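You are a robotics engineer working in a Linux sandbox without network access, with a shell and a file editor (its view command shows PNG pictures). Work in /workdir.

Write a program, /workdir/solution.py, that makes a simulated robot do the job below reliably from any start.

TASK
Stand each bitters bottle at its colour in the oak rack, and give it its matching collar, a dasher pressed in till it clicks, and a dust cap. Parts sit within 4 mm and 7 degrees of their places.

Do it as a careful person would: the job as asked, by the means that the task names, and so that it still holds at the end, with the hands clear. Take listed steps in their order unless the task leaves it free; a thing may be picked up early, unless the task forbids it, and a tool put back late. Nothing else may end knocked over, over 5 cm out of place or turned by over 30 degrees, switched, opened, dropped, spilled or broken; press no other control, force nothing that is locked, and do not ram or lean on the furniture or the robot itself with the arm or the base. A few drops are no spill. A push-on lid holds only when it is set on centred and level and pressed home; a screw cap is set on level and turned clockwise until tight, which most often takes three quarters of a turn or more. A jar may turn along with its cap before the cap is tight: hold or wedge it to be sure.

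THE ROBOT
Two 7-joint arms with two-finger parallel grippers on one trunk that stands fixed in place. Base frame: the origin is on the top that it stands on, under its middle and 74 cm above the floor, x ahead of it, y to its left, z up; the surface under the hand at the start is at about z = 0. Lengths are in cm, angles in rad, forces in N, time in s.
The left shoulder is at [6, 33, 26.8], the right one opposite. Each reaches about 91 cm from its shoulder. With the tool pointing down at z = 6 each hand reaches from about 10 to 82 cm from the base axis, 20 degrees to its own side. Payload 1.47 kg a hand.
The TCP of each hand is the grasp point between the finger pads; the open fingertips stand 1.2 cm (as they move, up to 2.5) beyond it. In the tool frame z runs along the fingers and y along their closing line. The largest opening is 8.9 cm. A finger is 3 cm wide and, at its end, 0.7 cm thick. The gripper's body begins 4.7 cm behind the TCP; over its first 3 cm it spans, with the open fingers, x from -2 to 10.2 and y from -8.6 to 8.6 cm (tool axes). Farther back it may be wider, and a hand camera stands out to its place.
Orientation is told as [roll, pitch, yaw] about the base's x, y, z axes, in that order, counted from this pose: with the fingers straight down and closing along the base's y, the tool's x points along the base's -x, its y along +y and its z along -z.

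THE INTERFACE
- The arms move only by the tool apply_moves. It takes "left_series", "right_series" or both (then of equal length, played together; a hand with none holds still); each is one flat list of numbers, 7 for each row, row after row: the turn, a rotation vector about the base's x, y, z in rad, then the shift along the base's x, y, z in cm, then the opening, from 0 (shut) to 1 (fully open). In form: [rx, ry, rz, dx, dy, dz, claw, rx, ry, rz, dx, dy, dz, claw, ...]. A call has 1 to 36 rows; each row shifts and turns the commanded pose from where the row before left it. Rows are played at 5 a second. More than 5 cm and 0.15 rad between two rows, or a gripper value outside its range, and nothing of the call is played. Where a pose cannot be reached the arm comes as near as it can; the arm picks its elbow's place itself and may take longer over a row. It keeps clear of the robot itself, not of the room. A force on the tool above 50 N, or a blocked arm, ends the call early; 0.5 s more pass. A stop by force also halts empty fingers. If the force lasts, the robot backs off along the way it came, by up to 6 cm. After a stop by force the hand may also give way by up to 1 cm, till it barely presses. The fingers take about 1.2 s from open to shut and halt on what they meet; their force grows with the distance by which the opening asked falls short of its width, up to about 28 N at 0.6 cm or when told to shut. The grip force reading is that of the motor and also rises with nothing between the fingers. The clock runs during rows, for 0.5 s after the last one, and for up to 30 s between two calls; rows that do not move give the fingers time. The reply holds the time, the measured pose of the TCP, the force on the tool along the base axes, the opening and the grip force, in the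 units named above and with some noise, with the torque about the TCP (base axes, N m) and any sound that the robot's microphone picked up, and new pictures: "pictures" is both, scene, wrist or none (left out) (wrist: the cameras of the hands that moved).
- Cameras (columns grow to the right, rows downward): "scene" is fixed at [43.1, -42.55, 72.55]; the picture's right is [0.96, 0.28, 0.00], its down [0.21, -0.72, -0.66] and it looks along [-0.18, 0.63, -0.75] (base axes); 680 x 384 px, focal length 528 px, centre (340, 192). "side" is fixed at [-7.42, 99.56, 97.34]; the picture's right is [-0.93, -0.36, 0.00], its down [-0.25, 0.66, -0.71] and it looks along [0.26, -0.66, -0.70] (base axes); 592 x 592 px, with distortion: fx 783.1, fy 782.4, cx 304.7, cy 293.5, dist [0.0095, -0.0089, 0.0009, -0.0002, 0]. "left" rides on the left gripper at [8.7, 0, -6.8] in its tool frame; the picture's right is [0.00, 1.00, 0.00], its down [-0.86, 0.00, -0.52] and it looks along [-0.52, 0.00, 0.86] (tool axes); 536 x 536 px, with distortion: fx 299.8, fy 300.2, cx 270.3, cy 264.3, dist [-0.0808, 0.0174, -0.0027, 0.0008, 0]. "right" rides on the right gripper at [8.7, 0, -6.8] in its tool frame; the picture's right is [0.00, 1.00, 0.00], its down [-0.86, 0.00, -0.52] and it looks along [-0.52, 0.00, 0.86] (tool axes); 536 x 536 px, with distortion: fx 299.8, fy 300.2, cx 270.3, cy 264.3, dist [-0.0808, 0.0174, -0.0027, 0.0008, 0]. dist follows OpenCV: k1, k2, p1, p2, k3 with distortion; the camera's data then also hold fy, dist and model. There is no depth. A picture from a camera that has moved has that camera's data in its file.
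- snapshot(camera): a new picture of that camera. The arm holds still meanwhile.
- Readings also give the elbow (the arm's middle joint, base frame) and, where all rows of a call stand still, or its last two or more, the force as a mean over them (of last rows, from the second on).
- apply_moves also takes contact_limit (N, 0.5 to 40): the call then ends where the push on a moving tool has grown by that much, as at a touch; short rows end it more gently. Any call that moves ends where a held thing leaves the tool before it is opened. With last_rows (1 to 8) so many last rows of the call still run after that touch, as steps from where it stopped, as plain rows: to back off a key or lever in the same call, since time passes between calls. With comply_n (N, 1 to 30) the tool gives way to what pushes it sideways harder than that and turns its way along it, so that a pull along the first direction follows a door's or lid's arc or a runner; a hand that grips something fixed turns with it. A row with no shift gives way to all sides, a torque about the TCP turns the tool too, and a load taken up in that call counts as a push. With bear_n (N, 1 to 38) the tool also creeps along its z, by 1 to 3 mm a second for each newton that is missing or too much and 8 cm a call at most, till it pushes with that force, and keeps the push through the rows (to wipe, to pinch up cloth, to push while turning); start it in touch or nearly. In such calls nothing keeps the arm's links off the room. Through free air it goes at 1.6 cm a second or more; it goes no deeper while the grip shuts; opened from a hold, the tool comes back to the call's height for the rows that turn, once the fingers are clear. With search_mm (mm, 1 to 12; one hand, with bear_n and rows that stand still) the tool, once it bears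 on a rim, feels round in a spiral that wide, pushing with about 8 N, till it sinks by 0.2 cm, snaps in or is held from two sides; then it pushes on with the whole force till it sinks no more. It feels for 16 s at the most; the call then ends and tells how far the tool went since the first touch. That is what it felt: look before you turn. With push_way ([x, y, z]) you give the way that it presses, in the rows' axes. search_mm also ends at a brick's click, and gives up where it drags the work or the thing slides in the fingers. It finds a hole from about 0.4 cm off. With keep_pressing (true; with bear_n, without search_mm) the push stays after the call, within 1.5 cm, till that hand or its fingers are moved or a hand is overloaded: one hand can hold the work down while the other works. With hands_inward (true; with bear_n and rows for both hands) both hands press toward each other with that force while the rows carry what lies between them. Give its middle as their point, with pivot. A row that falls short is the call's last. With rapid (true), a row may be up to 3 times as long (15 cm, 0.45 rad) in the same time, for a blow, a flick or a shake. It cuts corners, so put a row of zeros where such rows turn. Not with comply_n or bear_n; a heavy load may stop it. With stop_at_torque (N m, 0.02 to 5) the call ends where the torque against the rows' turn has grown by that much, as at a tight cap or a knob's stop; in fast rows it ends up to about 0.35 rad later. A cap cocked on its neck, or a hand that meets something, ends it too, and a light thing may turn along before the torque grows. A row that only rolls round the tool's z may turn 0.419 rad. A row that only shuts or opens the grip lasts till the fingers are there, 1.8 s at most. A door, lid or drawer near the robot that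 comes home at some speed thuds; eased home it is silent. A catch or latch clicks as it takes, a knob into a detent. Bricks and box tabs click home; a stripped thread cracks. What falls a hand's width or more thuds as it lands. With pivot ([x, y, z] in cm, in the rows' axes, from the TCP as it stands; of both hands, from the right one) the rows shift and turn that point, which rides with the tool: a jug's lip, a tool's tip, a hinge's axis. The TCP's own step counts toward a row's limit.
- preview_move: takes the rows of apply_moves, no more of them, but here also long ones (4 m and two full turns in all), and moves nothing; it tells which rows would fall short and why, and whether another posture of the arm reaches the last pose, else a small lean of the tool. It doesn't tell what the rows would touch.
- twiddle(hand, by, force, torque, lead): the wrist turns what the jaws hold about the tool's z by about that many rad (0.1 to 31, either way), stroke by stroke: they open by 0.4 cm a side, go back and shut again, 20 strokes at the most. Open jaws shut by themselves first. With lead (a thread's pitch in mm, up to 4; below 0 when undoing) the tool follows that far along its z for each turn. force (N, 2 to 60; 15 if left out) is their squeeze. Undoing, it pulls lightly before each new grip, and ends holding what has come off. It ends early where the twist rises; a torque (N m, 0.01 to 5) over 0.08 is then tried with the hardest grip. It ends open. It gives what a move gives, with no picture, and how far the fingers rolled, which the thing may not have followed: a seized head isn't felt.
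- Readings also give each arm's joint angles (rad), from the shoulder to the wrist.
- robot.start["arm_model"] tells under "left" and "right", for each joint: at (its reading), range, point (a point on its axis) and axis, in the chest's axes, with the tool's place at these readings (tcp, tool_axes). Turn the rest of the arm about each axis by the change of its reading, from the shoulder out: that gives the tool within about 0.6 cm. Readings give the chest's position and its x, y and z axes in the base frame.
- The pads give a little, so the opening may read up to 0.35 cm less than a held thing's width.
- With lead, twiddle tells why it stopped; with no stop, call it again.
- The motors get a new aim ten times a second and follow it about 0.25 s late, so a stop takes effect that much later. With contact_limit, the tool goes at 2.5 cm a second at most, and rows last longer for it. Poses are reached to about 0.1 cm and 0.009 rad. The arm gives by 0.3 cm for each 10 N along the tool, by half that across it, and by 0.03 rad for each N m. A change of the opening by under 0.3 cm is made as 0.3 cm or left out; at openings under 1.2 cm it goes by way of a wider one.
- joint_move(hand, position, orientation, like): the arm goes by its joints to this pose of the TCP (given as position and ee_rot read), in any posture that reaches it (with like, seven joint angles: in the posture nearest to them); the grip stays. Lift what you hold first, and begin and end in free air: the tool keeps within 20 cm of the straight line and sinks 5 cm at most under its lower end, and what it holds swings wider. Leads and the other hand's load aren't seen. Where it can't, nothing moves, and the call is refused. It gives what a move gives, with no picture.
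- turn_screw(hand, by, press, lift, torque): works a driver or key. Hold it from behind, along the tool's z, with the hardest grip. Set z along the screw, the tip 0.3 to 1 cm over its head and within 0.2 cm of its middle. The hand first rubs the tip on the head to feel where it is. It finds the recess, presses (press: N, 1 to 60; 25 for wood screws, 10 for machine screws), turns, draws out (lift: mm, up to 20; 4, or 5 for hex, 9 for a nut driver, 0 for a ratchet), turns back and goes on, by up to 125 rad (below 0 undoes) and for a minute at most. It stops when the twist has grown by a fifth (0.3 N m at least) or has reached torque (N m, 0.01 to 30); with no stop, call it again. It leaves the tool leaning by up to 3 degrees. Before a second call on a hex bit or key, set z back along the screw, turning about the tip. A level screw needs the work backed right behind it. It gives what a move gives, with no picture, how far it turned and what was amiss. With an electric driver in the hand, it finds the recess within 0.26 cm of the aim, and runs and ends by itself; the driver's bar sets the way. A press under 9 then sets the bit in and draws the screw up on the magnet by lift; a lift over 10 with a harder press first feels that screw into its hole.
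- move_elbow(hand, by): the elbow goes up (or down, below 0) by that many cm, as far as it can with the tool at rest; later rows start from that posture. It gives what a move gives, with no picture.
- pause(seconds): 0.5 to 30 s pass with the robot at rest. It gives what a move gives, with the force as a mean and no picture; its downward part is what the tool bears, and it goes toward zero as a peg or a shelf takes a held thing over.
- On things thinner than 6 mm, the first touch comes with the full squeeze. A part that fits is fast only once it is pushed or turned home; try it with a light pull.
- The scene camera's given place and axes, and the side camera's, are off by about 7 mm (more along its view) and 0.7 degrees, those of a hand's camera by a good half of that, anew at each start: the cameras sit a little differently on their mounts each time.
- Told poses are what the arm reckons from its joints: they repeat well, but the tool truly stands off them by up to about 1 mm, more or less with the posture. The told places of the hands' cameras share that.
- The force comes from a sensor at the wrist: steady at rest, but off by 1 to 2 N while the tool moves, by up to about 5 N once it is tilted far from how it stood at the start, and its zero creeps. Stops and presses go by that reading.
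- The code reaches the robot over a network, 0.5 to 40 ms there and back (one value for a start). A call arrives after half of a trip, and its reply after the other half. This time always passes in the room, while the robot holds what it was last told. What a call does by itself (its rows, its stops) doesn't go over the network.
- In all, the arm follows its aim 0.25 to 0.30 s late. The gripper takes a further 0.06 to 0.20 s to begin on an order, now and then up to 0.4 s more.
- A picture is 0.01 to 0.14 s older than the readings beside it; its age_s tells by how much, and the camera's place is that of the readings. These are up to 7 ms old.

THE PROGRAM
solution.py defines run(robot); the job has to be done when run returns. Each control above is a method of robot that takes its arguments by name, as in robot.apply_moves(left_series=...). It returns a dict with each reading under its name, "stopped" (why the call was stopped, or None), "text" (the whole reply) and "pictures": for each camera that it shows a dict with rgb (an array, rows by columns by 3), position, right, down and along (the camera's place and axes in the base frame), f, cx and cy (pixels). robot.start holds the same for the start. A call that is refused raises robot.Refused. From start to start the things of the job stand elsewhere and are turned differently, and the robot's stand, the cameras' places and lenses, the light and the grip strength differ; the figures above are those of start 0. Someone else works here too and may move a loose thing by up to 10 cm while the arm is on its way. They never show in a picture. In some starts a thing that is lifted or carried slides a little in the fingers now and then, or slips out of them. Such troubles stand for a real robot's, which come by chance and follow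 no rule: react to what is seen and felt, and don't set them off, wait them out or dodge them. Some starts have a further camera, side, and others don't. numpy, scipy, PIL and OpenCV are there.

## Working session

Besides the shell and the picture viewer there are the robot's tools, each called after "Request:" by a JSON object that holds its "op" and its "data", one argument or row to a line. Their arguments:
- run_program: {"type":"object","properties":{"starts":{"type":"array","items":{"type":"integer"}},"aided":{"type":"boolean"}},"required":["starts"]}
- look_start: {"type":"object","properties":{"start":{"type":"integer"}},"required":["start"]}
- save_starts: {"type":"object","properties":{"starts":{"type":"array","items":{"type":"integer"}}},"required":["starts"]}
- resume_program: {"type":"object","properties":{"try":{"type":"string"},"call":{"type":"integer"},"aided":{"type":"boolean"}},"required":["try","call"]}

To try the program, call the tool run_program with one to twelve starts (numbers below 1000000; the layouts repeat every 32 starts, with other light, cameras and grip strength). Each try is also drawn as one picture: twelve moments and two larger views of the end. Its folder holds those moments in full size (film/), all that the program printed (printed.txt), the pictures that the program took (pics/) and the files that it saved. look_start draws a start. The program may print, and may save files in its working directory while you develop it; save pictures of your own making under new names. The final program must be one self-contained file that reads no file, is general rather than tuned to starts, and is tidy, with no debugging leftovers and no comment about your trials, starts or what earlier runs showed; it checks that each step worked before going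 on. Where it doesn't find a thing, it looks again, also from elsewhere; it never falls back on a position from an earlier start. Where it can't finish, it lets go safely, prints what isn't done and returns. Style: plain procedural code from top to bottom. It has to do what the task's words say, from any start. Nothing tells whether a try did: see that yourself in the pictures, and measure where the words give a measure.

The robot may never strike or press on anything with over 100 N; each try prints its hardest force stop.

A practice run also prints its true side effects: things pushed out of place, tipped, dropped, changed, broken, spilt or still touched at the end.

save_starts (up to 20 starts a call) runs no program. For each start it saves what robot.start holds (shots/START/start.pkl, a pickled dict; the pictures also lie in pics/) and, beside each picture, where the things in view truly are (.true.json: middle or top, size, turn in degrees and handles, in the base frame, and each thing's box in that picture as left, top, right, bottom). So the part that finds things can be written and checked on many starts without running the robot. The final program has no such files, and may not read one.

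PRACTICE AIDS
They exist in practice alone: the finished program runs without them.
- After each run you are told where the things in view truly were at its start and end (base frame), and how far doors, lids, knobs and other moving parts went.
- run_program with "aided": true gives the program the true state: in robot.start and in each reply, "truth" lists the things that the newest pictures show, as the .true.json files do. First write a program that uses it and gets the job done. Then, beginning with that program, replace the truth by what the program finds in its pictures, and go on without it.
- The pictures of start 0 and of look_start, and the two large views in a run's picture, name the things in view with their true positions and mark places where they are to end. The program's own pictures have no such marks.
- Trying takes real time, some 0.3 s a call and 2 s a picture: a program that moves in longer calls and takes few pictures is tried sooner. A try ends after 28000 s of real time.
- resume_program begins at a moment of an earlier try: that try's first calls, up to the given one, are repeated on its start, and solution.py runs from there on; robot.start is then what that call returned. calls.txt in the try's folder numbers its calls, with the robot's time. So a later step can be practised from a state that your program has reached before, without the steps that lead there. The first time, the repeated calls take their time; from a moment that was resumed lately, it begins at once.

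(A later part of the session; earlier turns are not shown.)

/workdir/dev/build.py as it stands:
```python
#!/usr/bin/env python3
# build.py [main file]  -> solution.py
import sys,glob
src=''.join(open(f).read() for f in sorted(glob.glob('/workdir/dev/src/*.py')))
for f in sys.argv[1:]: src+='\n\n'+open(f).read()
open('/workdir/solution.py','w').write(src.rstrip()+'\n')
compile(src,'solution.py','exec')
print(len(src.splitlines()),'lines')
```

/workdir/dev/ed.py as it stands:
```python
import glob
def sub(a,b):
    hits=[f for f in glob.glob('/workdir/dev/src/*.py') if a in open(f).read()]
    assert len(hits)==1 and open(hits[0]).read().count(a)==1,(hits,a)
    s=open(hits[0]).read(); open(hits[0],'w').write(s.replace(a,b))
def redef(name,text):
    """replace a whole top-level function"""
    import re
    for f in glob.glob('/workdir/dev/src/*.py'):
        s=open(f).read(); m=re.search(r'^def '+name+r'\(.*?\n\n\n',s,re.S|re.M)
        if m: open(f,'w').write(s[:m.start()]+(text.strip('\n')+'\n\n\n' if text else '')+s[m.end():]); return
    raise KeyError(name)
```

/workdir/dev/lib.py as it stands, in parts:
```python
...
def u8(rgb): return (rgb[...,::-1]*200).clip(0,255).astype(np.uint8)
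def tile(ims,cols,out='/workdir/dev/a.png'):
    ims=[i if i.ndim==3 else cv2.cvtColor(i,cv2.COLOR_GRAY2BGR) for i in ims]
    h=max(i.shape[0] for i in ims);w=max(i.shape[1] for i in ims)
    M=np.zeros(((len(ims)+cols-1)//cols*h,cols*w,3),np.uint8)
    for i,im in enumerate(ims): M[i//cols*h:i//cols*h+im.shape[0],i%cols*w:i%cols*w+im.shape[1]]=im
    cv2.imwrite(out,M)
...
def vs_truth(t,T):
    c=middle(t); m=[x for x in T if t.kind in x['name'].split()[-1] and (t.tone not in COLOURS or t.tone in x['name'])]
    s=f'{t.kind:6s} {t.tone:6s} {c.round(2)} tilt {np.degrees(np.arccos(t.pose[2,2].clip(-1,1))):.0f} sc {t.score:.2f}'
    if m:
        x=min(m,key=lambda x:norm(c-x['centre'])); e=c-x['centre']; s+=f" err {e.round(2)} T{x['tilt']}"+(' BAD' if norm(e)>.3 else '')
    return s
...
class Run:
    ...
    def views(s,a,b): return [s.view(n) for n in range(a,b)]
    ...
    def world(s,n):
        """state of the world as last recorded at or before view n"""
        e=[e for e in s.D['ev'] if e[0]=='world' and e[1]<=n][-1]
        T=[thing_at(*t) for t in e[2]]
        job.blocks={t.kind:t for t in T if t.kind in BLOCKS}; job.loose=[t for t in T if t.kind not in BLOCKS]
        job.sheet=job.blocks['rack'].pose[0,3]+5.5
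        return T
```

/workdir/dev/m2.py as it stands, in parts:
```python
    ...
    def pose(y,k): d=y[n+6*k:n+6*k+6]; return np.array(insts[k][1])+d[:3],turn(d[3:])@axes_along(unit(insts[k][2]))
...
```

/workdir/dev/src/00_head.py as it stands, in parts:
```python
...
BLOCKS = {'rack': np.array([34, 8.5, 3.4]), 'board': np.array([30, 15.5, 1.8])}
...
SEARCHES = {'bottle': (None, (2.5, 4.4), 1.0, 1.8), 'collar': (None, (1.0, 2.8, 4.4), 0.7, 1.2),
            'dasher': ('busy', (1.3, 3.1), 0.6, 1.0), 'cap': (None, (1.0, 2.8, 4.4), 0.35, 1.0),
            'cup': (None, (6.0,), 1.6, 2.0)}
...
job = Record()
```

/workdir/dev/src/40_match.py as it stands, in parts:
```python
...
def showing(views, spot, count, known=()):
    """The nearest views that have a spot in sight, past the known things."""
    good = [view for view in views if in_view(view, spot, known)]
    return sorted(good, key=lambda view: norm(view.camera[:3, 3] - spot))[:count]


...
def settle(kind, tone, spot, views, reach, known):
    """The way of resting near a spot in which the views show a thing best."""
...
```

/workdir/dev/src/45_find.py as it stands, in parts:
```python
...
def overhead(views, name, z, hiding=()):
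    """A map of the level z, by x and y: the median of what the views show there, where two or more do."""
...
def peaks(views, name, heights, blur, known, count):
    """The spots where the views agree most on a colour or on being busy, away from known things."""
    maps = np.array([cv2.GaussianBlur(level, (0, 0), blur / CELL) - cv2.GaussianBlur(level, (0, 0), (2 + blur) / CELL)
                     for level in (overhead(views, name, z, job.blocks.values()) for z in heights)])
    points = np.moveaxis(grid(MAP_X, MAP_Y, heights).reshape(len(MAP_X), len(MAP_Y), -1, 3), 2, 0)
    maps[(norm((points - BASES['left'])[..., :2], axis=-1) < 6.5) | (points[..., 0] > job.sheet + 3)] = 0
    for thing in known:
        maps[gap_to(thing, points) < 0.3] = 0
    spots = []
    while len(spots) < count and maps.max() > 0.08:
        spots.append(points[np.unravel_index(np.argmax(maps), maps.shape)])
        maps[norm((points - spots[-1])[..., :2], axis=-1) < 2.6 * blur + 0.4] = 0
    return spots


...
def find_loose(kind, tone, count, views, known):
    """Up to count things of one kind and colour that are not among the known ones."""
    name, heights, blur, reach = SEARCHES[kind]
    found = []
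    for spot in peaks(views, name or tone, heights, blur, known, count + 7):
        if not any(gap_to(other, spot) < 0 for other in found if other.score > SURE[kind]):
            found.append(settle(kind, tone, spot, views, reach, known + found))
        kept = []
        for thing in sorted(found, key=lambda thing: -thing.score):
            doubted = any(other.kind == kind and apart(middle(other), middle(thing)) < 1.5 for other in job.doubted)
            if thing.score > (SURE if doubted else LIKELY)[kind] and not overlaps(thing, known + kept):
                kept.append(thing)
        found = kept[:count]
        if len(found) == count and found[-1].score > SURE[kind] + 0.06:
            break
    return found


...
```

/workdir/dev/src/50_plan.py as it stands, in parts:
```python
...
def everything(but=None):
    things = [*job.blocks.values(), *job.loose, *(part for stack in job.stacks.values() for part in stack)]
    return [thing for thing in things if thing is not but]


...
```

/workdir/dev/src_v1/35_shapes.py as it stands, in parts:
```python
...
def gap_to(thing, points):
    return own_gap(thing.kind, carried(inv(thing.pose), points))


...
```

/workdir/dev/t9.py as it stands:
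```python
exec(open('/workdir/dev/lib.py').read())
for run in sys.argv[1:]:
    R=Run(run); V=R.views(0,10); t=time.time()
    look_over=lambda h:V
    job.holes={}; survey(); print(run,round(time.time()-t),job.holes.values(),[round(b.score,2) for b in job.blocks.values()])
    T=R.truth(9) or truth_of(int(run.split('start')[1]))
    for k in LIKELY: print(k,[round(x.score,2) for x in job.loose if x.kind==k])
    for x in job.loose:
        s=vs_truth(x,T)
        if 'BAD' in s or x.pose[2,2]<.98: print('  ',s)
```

```bash
cd /workdir; grep -E "survey|look_for|kind=dasher.*attempt" runs/011_start2/trace.txt | cut -c1-220; cat > dev/t6.py <<'E'
exec(open('/workdir/dev/lib.py').read())
R=Run('011_start2'); V=R.views(0,10); T=R.world(10)
job.loose=[t for t in job.loose if not (t.kind=='dasher' and t.pose[2,2]<.98)]
name, heights, blur, reach = SEARCHES['dasher']
for spot in peaks(V,name,heights,blur,everything(),12):
    print(spot,vs_truth(settle('dasher','cork',spot,V,reach,everything()),[]),len(showing(V,spot,6,everything())))
m=overhead(V,'rgb',1.3,job.blocks.values()); b=overhead(V,'busy',1.3,job.blocks.values())
tile([cv2.resize(u8(m)[::-1,::-1],None,fx=2,fy=2),cv2.resize((b*400).clip(0,255).astype(np.uint8)[::-1,::-1],None,fx=2,fy=2)],1)
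E
python3 dev/t6.py
```

```text
[40|22] survey views0-10 70s wanted {('cup', 'copper'): 1} odd: cap/black@[17.23,25.72,1.1]a[-0.0,-0.0,-1.0]s0.77 cap/black@[17.63,14.84,0.83]a[-0.98,0.17,-0.01]s0.73 dasher/cork@[25.57,0.65,1.25]a[0.39,0.92,-0.0]s0.38
[410|225] look_for views38-42 14s wanted {('cup', 'copper'): 1} odd: cap/black@[17.34,25.72,1.1]a[-0.0,-0.0,-1.0]s0.68 cap/black@[17.57,14.86,0.8]a[-0.99,0.12,-0.03]s0.76 dasher/cork@[25.6,0.65,1.27]a[0.4,0.92,0.02]s0.47
[446|246] try kind=dasher colour=purple attempt=0 part=dasher/cork@[30.81,24.22,2.53]as0.54
[494|282] try kind=dasher colour=green attempt=0 part=dasher/cork@[30.75,30.22,2.53]as0.54
[540|312] try kind=dasher colour=yellow attempt=0 part=dasher/cork@[30.86,18.24,2.53]as0.48
[584|343] try kind=dasher colour=orange attempt=0 part=dasher/cork@[30.66,36.22,2.53]as0.48
[631|378] try kind=dasher colour=red attempt=0 part=dasher/cork@[25.6,0.65,1.27]a[0.4,0.92,0.02]s0.47
[737|427] survey views62-72 33s wanted {('cup', 'copper'): 1} odd: cap/black@[17.25,25.76,1.09]a[-0.0,-0.0,-1.0]s0.70 cap/black@[17.62,14.85,0.81]a[-0.99,0.13,-0.02]s0.73 dasher/cork@[29.86,0.03,1.25]a[0.01,1.0,0.0]s0.40
[737|427] try kind=dasher colour=red attempt=1 part=dasher/cork@[29.86,0.03,1.25]a[0.01,1.0,0.0]s0.40
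[984|559] look_for views88-92 13s wanted {} odd: cap/black@[17.61,14.83,0.81]a[-0.98,0.17,-0.08]s0.78 cap/black@[28.77,-0.09,0.82]a[-0.7,0.71,0.04]s0.73
[21.75 33.25  1.3 ] dasher cork   [21.73 33.8   1.17] tilt 124 sc 0.23 2
[ 53.25 -16.5    1.3 ] dasher cork   [ 53.63 -17.43   1.46] tilt 57 sc 0.28 3
[19.  14.5  1.3] dasher cork   [18.02 14.29  1.42] tilt 53 sc 0.46 6
[17.25 25.75  1.3 ] dasher cork   [17.25 25.75  1.3 ] tilt 90 sc 0.00 0
[30.5  17.75  3.1 ] dasher cork   [30.78 17.73  3.2 ] tilt 54 sc 0.26 6
[15.5   7.25  3.1 ] dasher cork   [15.23  6.77  1.5 ] tilt 49 sc 0.37 6
[12.5 33.   1.3] dasher cork   [11.3  32.17  1.14] tilt 124 sc 0.16 6
[30.5 37.   3.1] dasher cork   [30.55 36.24  3.26] tilt 55 sc 0.20 5
[26.    0.75  3.1 ] dasher cork   [25.59  0.65  1.28] tilt 90 sc 0.39 6
[  0.   -18.75   3.1 ] dasher cork   [ -1.16 -19.29   1.3 ] tilt 89 sc 0.19 2
[36.75 36.75  3.1 ] dasher cork   [35.93 36.41  3.19] tilt 51 sc 0.41 6
[26.   25.25  3.1 ] dasher cork   [25.94 24.48  3.  ] tilt 123 sc 0.26 1
```

View /workdir/dev/a.png

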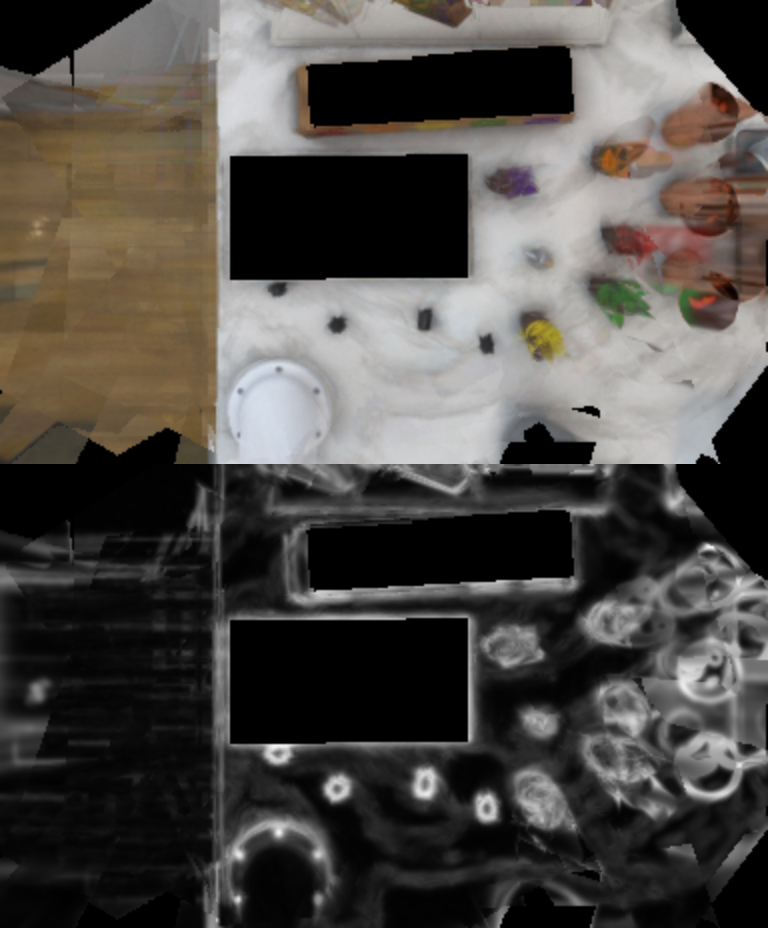

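```bash
cd /workdir; python3 - <<'E'
exec(open('/workdir/dev/ed.py').read())
sub("maps[gap_to(thing, points) < 0.3] = 0","maps[gap_to(thing, points) < (0.3 if thing.kind in BLOCKS else min(2 * blur, 1.2))] = 0")
sub("known, count + 7):","known, count + 9):")
E
python3 dev/t9.py 011_start2 011_start0 011_start3; python3 dev/build.py dev/x_dev.py
```

```text
011_start2 20 dict_values([np.int64(0), np.int64(1), np.int64(2), np.int64(3), np.int64(4)]) [0.81, 0.86]
bottle [0.65, 0.69, 0.79, 0.69, 0.61]
collar [0.66, 0.68, 0.77, 0.72, 0.73]
dasher [0.54, 0.53, 0.5, 0.6, 0.39]
cap [0.77, 0.77, 0.76, 0.75, 0.73]
cup [0.68, 0.57]
   cap    black  [17.23 25.72  1.1 ] tilt 180 sc 0.77 err [ 0.03  0.02 -0.  ] T0
   cap    black  [17.63 14.84  0.83] tilt 90 sc 0.73 err [-0.07  0.04  0.03] T90
   dasher cork   [25.59  0.65  1.28] tilt 90 sc 0.39
011_start0 14 dict_values([np.int64(0), np.int64(1), np.int64(2), np.int64(3), np.int64(4)]) [0.82, 0.78]
bottle [0.63, 0.57, 0.71, 0.74, 0.6]
collar [0.75, 0.74, 0.81, 0.78, 0.8]
dasher [0.58, 0.51, 0.55, 0.58, 0.47]
cap [0.81, 0.8, 0.8, 0.79, 0.79]
cup [0.51, 0.45]
   collar orange [32.15 39.53  1.46] tilt 50 sc 0.74 err [ 0.05  0.03 -0.04] T48
   dasher cork   [27.74  4.12  1.27] tilt 91 sc 0.47
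011_start3 19 dict_values([np.int64(0), np.int64(1), np.int64(2), np.int64(3), np.int64(4)]) [0.82, 0.82]
bottle [0.6, 0.71, 0.77, 0.68, 0.65]
collar [0.74, 0.75, 0.83, 0.78, 0.77]
dasher [0.61, 0.63, 0.56, 0.58, 0.37]
cap [0.8, 0.8, 0.8, 0.8, 0.75]
cup [0.54, 0.43]
   dasher cork   [33.83 39.    1.51] tilt 57 sc 0.37
1460 lines
```

Request:
{"op": "run_program", "data": {
  "starts": [8,16,23,28,14,6],
  "aided": true
}}

```text
start 8: the program ran to its end; ended at 1341 s after 778 calls; force stops 0; side effects: none; picture: runs/014_start8/film.png
truly, at the start (base frame, cm): oak bitters rack middle [46.0, 34.6, 1.7], turned -88.0 degrees; red bitters bottle middle [29.3, 16.2, 5.2], turned 124.0 degrees; red collar middle [35.3, 36.7, 2.5], turned -88.0 degrees; black dust cap middle [14.7, 53.1, 1.1], turned 20.0 degrees; orange bitters bottle middle [39.2, 10.4, 5.2], turned -49.0 degrees; orange collar middle [40.3, 54.9, 1.5], turned -51.0 degrees; black dust cap middle [14.5, 46.3, 1.1], turned 55.0 degrees; yellow bitters bottle middle [20.2, 21.9, 5.2], turned -46.0 degrees; yellow collar middle [35.5, 30.7, 2.5], turned -88.0 degrees; black dust cap middle [20.3, 41.8, 0.8], turned 96.0 degrees; green bitters bottle middle [14.4, 11.4, 5.2], turned -180.0 degrees; green collar middle [35.1, 42.7, 2.5], turned -88.0 degrees; black dust cap middle [22.3, 38.5, 2.9], turned 84.0 degrees; purple bitters bottle middle [36.7, 18.1, 5.2], turned -80.0 degrees; purple collar middle [33.9, 48.1, 2.5], turned -100.0 degrees; black dust cap middle [19.8, 30.1, 1.1], turned 133.0 degrees
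truly, at the end (base frame, cm): oak bitters rack middle [46.0, 34.6, 1.7], turned -88.0 degrees; red bitters bottle middle [46.5, 47.8, 6.4], turned -177.0 degrees; red collar middle [46.6, 47.8, 9.9], turned -73.0 degrees; black dust cap middle [46.9, 34.6, 13.7], turned 138.0 degrees; orange bitters bottle middle [46.7, 41.2, 6.4], turned -6.0 degrees; orange collar middle [46.7, 41.2, 9.9], turned -157.0 degrees; black dust cap middle [47.2, 28.0, 13.7], turned -9.0 degrees; yellow bitters bottle middle [46.9, 34.6, 6.4], turned -31.0 degrees; yellow collar middle [46.9, 34.6, 9.9], turned -73.0 degrees; black dust cap middle [46.5, 47.8, 13.7], turned -119.0 degrees; green bitters bottle middle [47.2, 28.1, 6.4], turned -119.0 degrees; green collar middle [47.3, 28.1, 9.9], turned -118.0 degrees; black dust cap middle [47.4, 21.4, 13.7], turned 58.0 degrees; purple bitters bottle middle [47.4, 21.4, 6.4], turned -64.0 degrees; purple collar middle [47.5, 21.5, 9.9], turned -145.0 degrees; black dust cap middle [46.7, 41.2, 13.7], turned 0.0 degrees
All five bottles are complete.

start 16: the program ran to its end; ended at 3036 s after 1784 calls; force stops 0; side effects: none; picture: runs/014_start16/film.png
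truly, at the start (base frame, cm): oak bitters rack middle [45.1, 14.9, 1.7], turned -86.0 degrees; red bitters bottle middle [29.3, -3.6, 5.2], turned -108.0 degrees; red collar middle [29.3, 16.3, 2.5], turned -100.0 degrees; black dust cap middle [18.8, 40.4, 1.1], turned 69.0 degrees; orange bitters bottle middle [45.5, -7.9, 5.2], turned -67.0 degrees; orange collar middle [37.4, 38.0, 0.7], turned 101.0 degrees; black dust cap middle [15.3, 27.4, 0.8], turned -93.0 degrees; yellow bitters bottle middle [16.5, -2.3, 5.2], turned 41.0 degrees; yellow collar middle [28.3, 10.3, 2.5], turned -100.0 degrees; black dust cap middle [16.2, 25.2, 0.8], turned -94.0 degrees; green bitters bottle middle [32.1, -10.4, 5.2], turned -118.0 degrees; green collar middle [30.3, 22.2, 2.5], turned -100.0 degrees; black dust cap middle [17.4, 19.4, 2.9], turned 54.0 degrees; purple bitters bottle middle [35.8, 1.2, 5.2], turned -86.0 degrees; purple collar middle [30.8, 27.1, 2.5], turned -102.0 degrees; black dust cap middle [23.8, 3.6, 1.1], turned 145.0 degrees
truly, at the end (base frame, cm): oak bitters rack middle [45.2, 14.9, 1.7], turned -86.0 degrees; red bitters bottle middle [45.3, 28.1, 6.4], turned -60.0 degrees; red collar middle [45.3, 28.2, 9.9], turned -84.0 degrees; black dust cap middle [46.1, 15.1, 13.7], turned 79.0 degrees; orange bitters bottle middle [45.6, 21.5, 6.4], turned -37.0 degrees; orange collar middle [45.6, 21.5, 9.9], turned 70.0 degrees; black dust cap middle [15.2, 29.8, 0.9], turned -79.0 degrees; yellow bitters bottle middle [46.1, 15.0, 6.4], turned 85.0 degrees; yellow collar middle [46.1, 15.0, 9.9], turned -70.0 degrees; black dust cap middle [45.3, 28.2, 13.7], turned 43.0 degrees; green bitters bottle middle [46.5, 8.4, 6.4], turned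 -87.0 degrees; green collar middle [46.6, 8.4, 9.9], turned -98.0 degrees; black dust cap middle [46.6, 8.4, 13.7], turned 68.0 degrees; purple bitters bottle middle [47.0, 1.8, 6.4], turned -70.0 degrees; purple collar middle [47.0, 1.7, 9.9], turned -132.0 degrees; black dust cap middle [47.0, 1.8, 13.7], turned 171.0 degrees
Not done: the cap for orange is not fitted.

start 23: the program ran to its end; ended at 1662 s after 1015 calls; force stops 0; side effects: none; picture: runs/014_start23/film.png
truly, at the start (base frame, cm): oak bitters rack middle [46.1, 24.4, 1.7], turned -87.0 degrees; red bitters bottle middle [27.7, 10.0, 5.2], turned 179.0 degrees; red collar middle [36.3, 26.5, 2.5], turned -90.0 degrees; black dust cap middle [19.1, 41.7, 1.1], turned 166.0 degrees; orange bitters bottle middle [27.9, 2.2, 5.2], turned -88.0 degrees; orange collar middle [36.2, 44.5, 2.5], turned -90.0 degrees; black dust cap middle [16.1, 36.3, 1.1], turned -113.0 degrees; yellow bitters bottle middle [21.0, 12.2, 5.2], turned 121.0 degrees; yellow collar middle [36.4, 20.5, 2.5], turned -90.0 degrees; black dust cap middle [16.0, 33.1, 0.9], turned 74.0 degrees; green bitters bottle middle [7.2, 12.5, 5.2], turned 10.0 degrees; green collar middle [36.3, 32.5, 2.5], turned -90.0 degrees; black dust cap middle [16.3, 23.4, 1.1], turned 126.0 degrees; purple bitters bottle middle [37.1, 10.0, 5.2], turned -103.0 degrees; purple collar middle [36.2, 38.5, 2.5], turned -90.0 degrees; black dust cap middle [13.9, 12.5, 1.1], turned -19.0 degrees
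truly, at the end (base frame, cm): oak bitters rack middle [46.1, 24.4, 1.7], turned -87.0 degrees; red bitters bottle middle [46.5, 37.6, 6.4], turned -121.0 degrees; red collar middle [46.5, 37.6, 9.9], turned -73.0 degrees; black dust cap middle [47.1, 24.4, 13.7], turned 120.0 degrees; orange bitters bottle middle [46.7, 30.9, 6.4], turned -26.0 degrees; orange collar middle [46.8, 30.9, 9.9], turned -104.0 degrees; black dust cap middle [46.4, 37.5, 13.7], turned -129.0 degrees; yellow bitters bottle middle [47.1, 24.4, 6.4], turned 166.0 degrees; yellow collar middle [47.1, 24.3, 9.9], turned -78.0 degrees; black dust cap middle [47.4, 17.8, 13.7], turned 81.0 degrees; green bitters bottle middle [47.3, 17.8, 6.4], turned 112.0 degrees; green collar middle [47.3, 17.8, 9.9], turned -103.0 degrees; black dust cap middle [46.7, 31.0, 13.7], turned 155.0 degrees; purple bitters bottle middle [47.7, 11.2, 6.4], turned -87.0 degrees; purple collar middle [47.8, 11.1, 9.9], turned -125.0 degrees; black dust cap middle [47.7, 11.1, 13.7], turned 26.0 degrees
All five bottles are complete.

start 28: the program ran to its end; ended at 2396 s after 3664 calls; force stops 0; side effects: none; picture: runs/014_start28/film.png
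truly, at the start (base frame, cm): oak bitters rack middle [46.1, 24.2, 1.7], turned -89.0 degrees; red bitters bottle middle [24.3, 6.0, 5.2], turned -23.0 degrees; red collar middle [35.5, 23.8, 2.5], turned -180.0 degrees; black dust cap middle [18.5, 42.5, 0.8], turned -108.0 degrees; orange bitters bottle middle [29.0, -0.6, 5.2], turned -166.0 degrees; orange collar middle [35.4, 49.6, 1.5], turned -28.0 degrees; black dust cap middle [17.7, 40.6, 0.8], turned 151.0 degrees; yellow bitters bottle middle [9.7, 8.6, 5.2], turned 180.0 degrees; yellow collar middle [33.5, 19.4, 2.5], turned 172.0 degrees; black dust cap middle [15.1, 30.4, 1.1], turned -139.0 degrees; green bitters bottle middle [16.3, 14.1, 5.2], turned 1.0 degrees; green collar middle [33.4, 33.8, 2.5], turned -90.0 degrees; black dust cap middle [18.7, 24.5, 1.1], turned 65.0 degrees; purple bitters bottle middle [35.8, 10.0, 5.2], turned -99.0 degrees; purple collar middle [33.4, 39.8, 2.5], turned -90.0 degrees; black dust cap middle [20.9, 19.6, 2.9], turned -113.0 degrees
truly, at the end (base frame, cm): oak bitters rack middle [46.1, 24.2, 1.7], turned -89.0 degrees; red bitters bottle middle [46.8, 37.5, 6.4], turned 39.0 degrees; red collar middle [46.8, 37.4, 9.9], turned -152.0 degrees; black dust cap middle [46.8, 37.5, 13.7], turned 113.0 degrees; orange bitters bottle middle [46.9, 30.8, 6.4], turned -106.0 degrees; orange collar middle [47.0, 30.8, 9.9], turned -107.0 degrees; black dust cap middle [46.9, 30.8, 13.7], turned 26.0 degrees; yellow bitters bottle middle [47.1, 24.2, 6.4], turned -106.0 degrees; yellow collar middle [47.1, 24.2, 9.9], turned -176.0 degrees; black dust cap middle [15.2, 30.5, 1.1], turned -135.0 degrees; green bitters bottle middle [47.2, 17.6, 6.4],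 turned 45.0 degrees; green collar middle [47.2, 17.5, 9.9], turned -106.0 degrees; black dust cap middle [47.2, 17.6, 13.7], turned 49.0 degrees; purple bitters bottle middle [47.3, 10.9, 6.4], turned -85.0 degrees; purple collar middle [47.4, 10.9, 9.9], turned -135.0 degrees; black dust cap middle [47.4, 10.9, 13.7], turned -99.0 degrees
Not done: the cap for yellow is not fitted.

start 14: the program ran to its end; ended at 1575 s after 907 calls; force stops 0; side effects: none; picture: runs/014_start14/film.png
truly, at the start (base frame, cm): oak bitters rack middle [45.8, 13.8, 1.7], turned -91.0 degrees; red bitters bottle middle [23.0, -0.2, 5.2], turned -107.0 degrees; red collar middle [39.6, 15.9, 0.7], turned -168.0 degrees; black dust cap middle [21.0, 37.7, 0.8], turned 9.0 degrees; orange bitters bottle middle [31.5, -7.9, 5.2], turned -93.0 degrees; orange collar middle [37.6, 38.8, 0.7], turned 169.0 degrees; black dust cap middle [17.3, 30.0, 1.1], turned 27.0 degrees; yellow bitters bottle middle [12.9, 1.6, 5.2], turned -120.0 degrees; yellow collar middle [34.5, 9.5, 2.5], turned -90.0 degrees; black dust cap middle [18.2, 22.9, 1.1], turned 20.0 degrees; green bitters bottle middle [15.5, -9.4, 5.2], turned 125.0 degrees; green collar middle [34.5, 21.5, 2.5], turned -90.0 degrees; black dust cap middle [19.1, 19.1, 1.1], turned -176.0 degrees; purple bitters bottle middle [29.8, -0.7, 5.2], turned -89.0 degrees; purple collar middle [34.5, 27.5, 2.5], turned -90.0 degrees; black dust cap middle [23.5, 9.5, 2.9], turned -90.0 degrees
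truly, at the end (base frame, cm): oak bitters rack middle [45.8, 13.8, 1.7], turned -91.0 degrees; red bitters bottle middle [46.8, 27.0, 6.4], turned -47.0 degrees; red collar middle [46.9, 27.1, 9.9], turned -108.0 degrees; black dust cap middle [21.0, 37.7, 0.8], turned 9.0 degrees; orange bitters bottle middle [46.8, 20.4, 6.4], turned -47.0 degrees; orange collar middle [46.7, 20.4, 9.9], turned 138.0 degrees; black dust cap middle [46.7, 13.9, 13.7], turned 6.0 degrees; yellow bitters bottle middle [46.7, 13.8, 6.4], turned -75.0 degrees; yellow collar middle [46.7, 13.8, 9.9], turned -74.0 degrees; black dust cap middle [46.6, 7.1, 13.7], turned 19.0 degrees; green bitters bottle middle [46.6, 7.1, 6.4], turned 170.0 degrees; green collar middle [46.7, 7.1, 9.9], turned -105.0 degrees; black dust cap middle [46.5, 0.6, 13.7], turned 168.0 degrees; purple bitters bottle middle [46.5, 0.6, 6.4], turned -74.0 degrees; purple collar middle [46.5, 0.6, 9.9], turned -119.0 degrees; black dust cap middle [46.8, 20.3, 13.7], turned -46.0 degrees
Not done: the dasher for red is not fitted; the cap for red is not fitted.

start 6: the program ran to its end; ended at 2598 s after 1430 calls; force stops 0; side effects: none; picture: runs/014_start6/film.png
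truly, at the start (base frame, cm): oak bitters rack middle [44.7, 10.9, 1.7], turned 88.0 degrees; red bitters bottle middle [26.7, -2.0, 5.2], turned -91.0 degrees; red collar middle [34.4, 13.7, 2.5], turned -92.0 degrees; black dust cap middle [20.3, 32.4, 0.8], turned 108.0 degrees; orange bitters bottle middle [35.9, -8.3, 5.2], turned -84.0 degrees; orange collar middle [42.8, 34.6, 0.7], turned 124.0 degrees; black dust cap middle [24.6, 28.0, 2.9], turned -17.0 degrees; yellow bitters bottle middle [9.5, 6.5, 5.2], turned -1.0 degrees; yellow collar middle [34.1, 7.7, 2.5], turned -92.0 degrees; black dust cap middle [22.7, 17.2, 2.9], turned -105.0 degrees; green bitters bottle middle [17.0, -3.8, 5.2], turned -116.0 degrees; green collar middle [34.6, 19.7, 2.5], turned -92.0 degrees; black dust cap middle [19.2, 15.5, 0.9], turned 85.0 degrees; purple bitters bottle middle [33.5, -1.2, 5.2], turned -93.0 degrees; purple collar middle [34.8, 25.7, 2.5], turned -92.0 degrees; black dust cap middle [16.4, 10.9, 1.1], turned -135.0 degrees
truly, at the end (base frame, cm): oak bitters rack middle [44.7, 10.9, 1.7], turned 88.0 degrees; red bitters bottle middle [43.3, -2.2, 6.4], turned -76.0 degrees; red collar middle [43.3, -2.2, 9.9], turned -107.0 degrees; black dust cap middle [43.6, 4.3, 13.7], turned -14.0 degrees; orange bitters bottle middle [43.6, 4.3, 6.4], turned -70.0 degrees; orange collar middle [43.7, 4.3, 9.9], turned 77.0 degrees; black dust cap middle [43.8, 11.0, 13.7], turned -32.0 degrees; yellow bitters bottle middle [43.8, 11.0, 6.4], turned 14.0 degrees; yellow collar middle [43.9, 10.9, 9.9], turned -78.0 degrees; black dust cap middle [44.1, 17.7, 13.7], turned -75.0 degrees; green bitters bottle middle [44.0, 17.6, 6.4], turned -57.0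 degrees; green collar middle [44.1, 17.6, 9.9], turned -92.0 degrees; black dust cap middle [43.3, -2.2, 13.7], turned -43.0 degrees; purple bitters bottle middle [44.4, 24.2, 6.4], turned -49.0 degrees; purple collar middle [44.4, 24.1, 9.9], turned -92.0 degrees; black dust cap middle [44.3, 24.2, 13.7], turned -90.0 degrees
All five bottles are complete.
```

```bash
cd /workdir; python3 dev/an.py 014_start8 014_start23 014_start14 | cut -c1-190
```

```text
===== 014_start8
[39|32] survey views0-10 78s wanted {} odd: collar/orange@[40.35,54.83,1.44]a[0.77,0.64,-0.0]s0.62 cap/black@[19.67,30.02,1.1]a[0.0,0.0,-1.0]s0.71 cap/black@[20.41,41.77,0.81]a[1.0,0.06,-0.0Traceback (most recent call last):
  File "/workdir/dev/an.py", line 22, in <module>
    d=np.array(eval(re.search(r' d=(\S+)',l)[1])); r=np.array(eval(re.search(r' r=(\S+)',l)[1])); s=float(re.search(r's(-?\d\.\d\d) d=',l)[1])
                                                                                                          ~~~~~~~~~~~~~~~~~~~~~~~~~~~~~~~~^^^
TypeError: 'NoneType' object is not subscriptable
```

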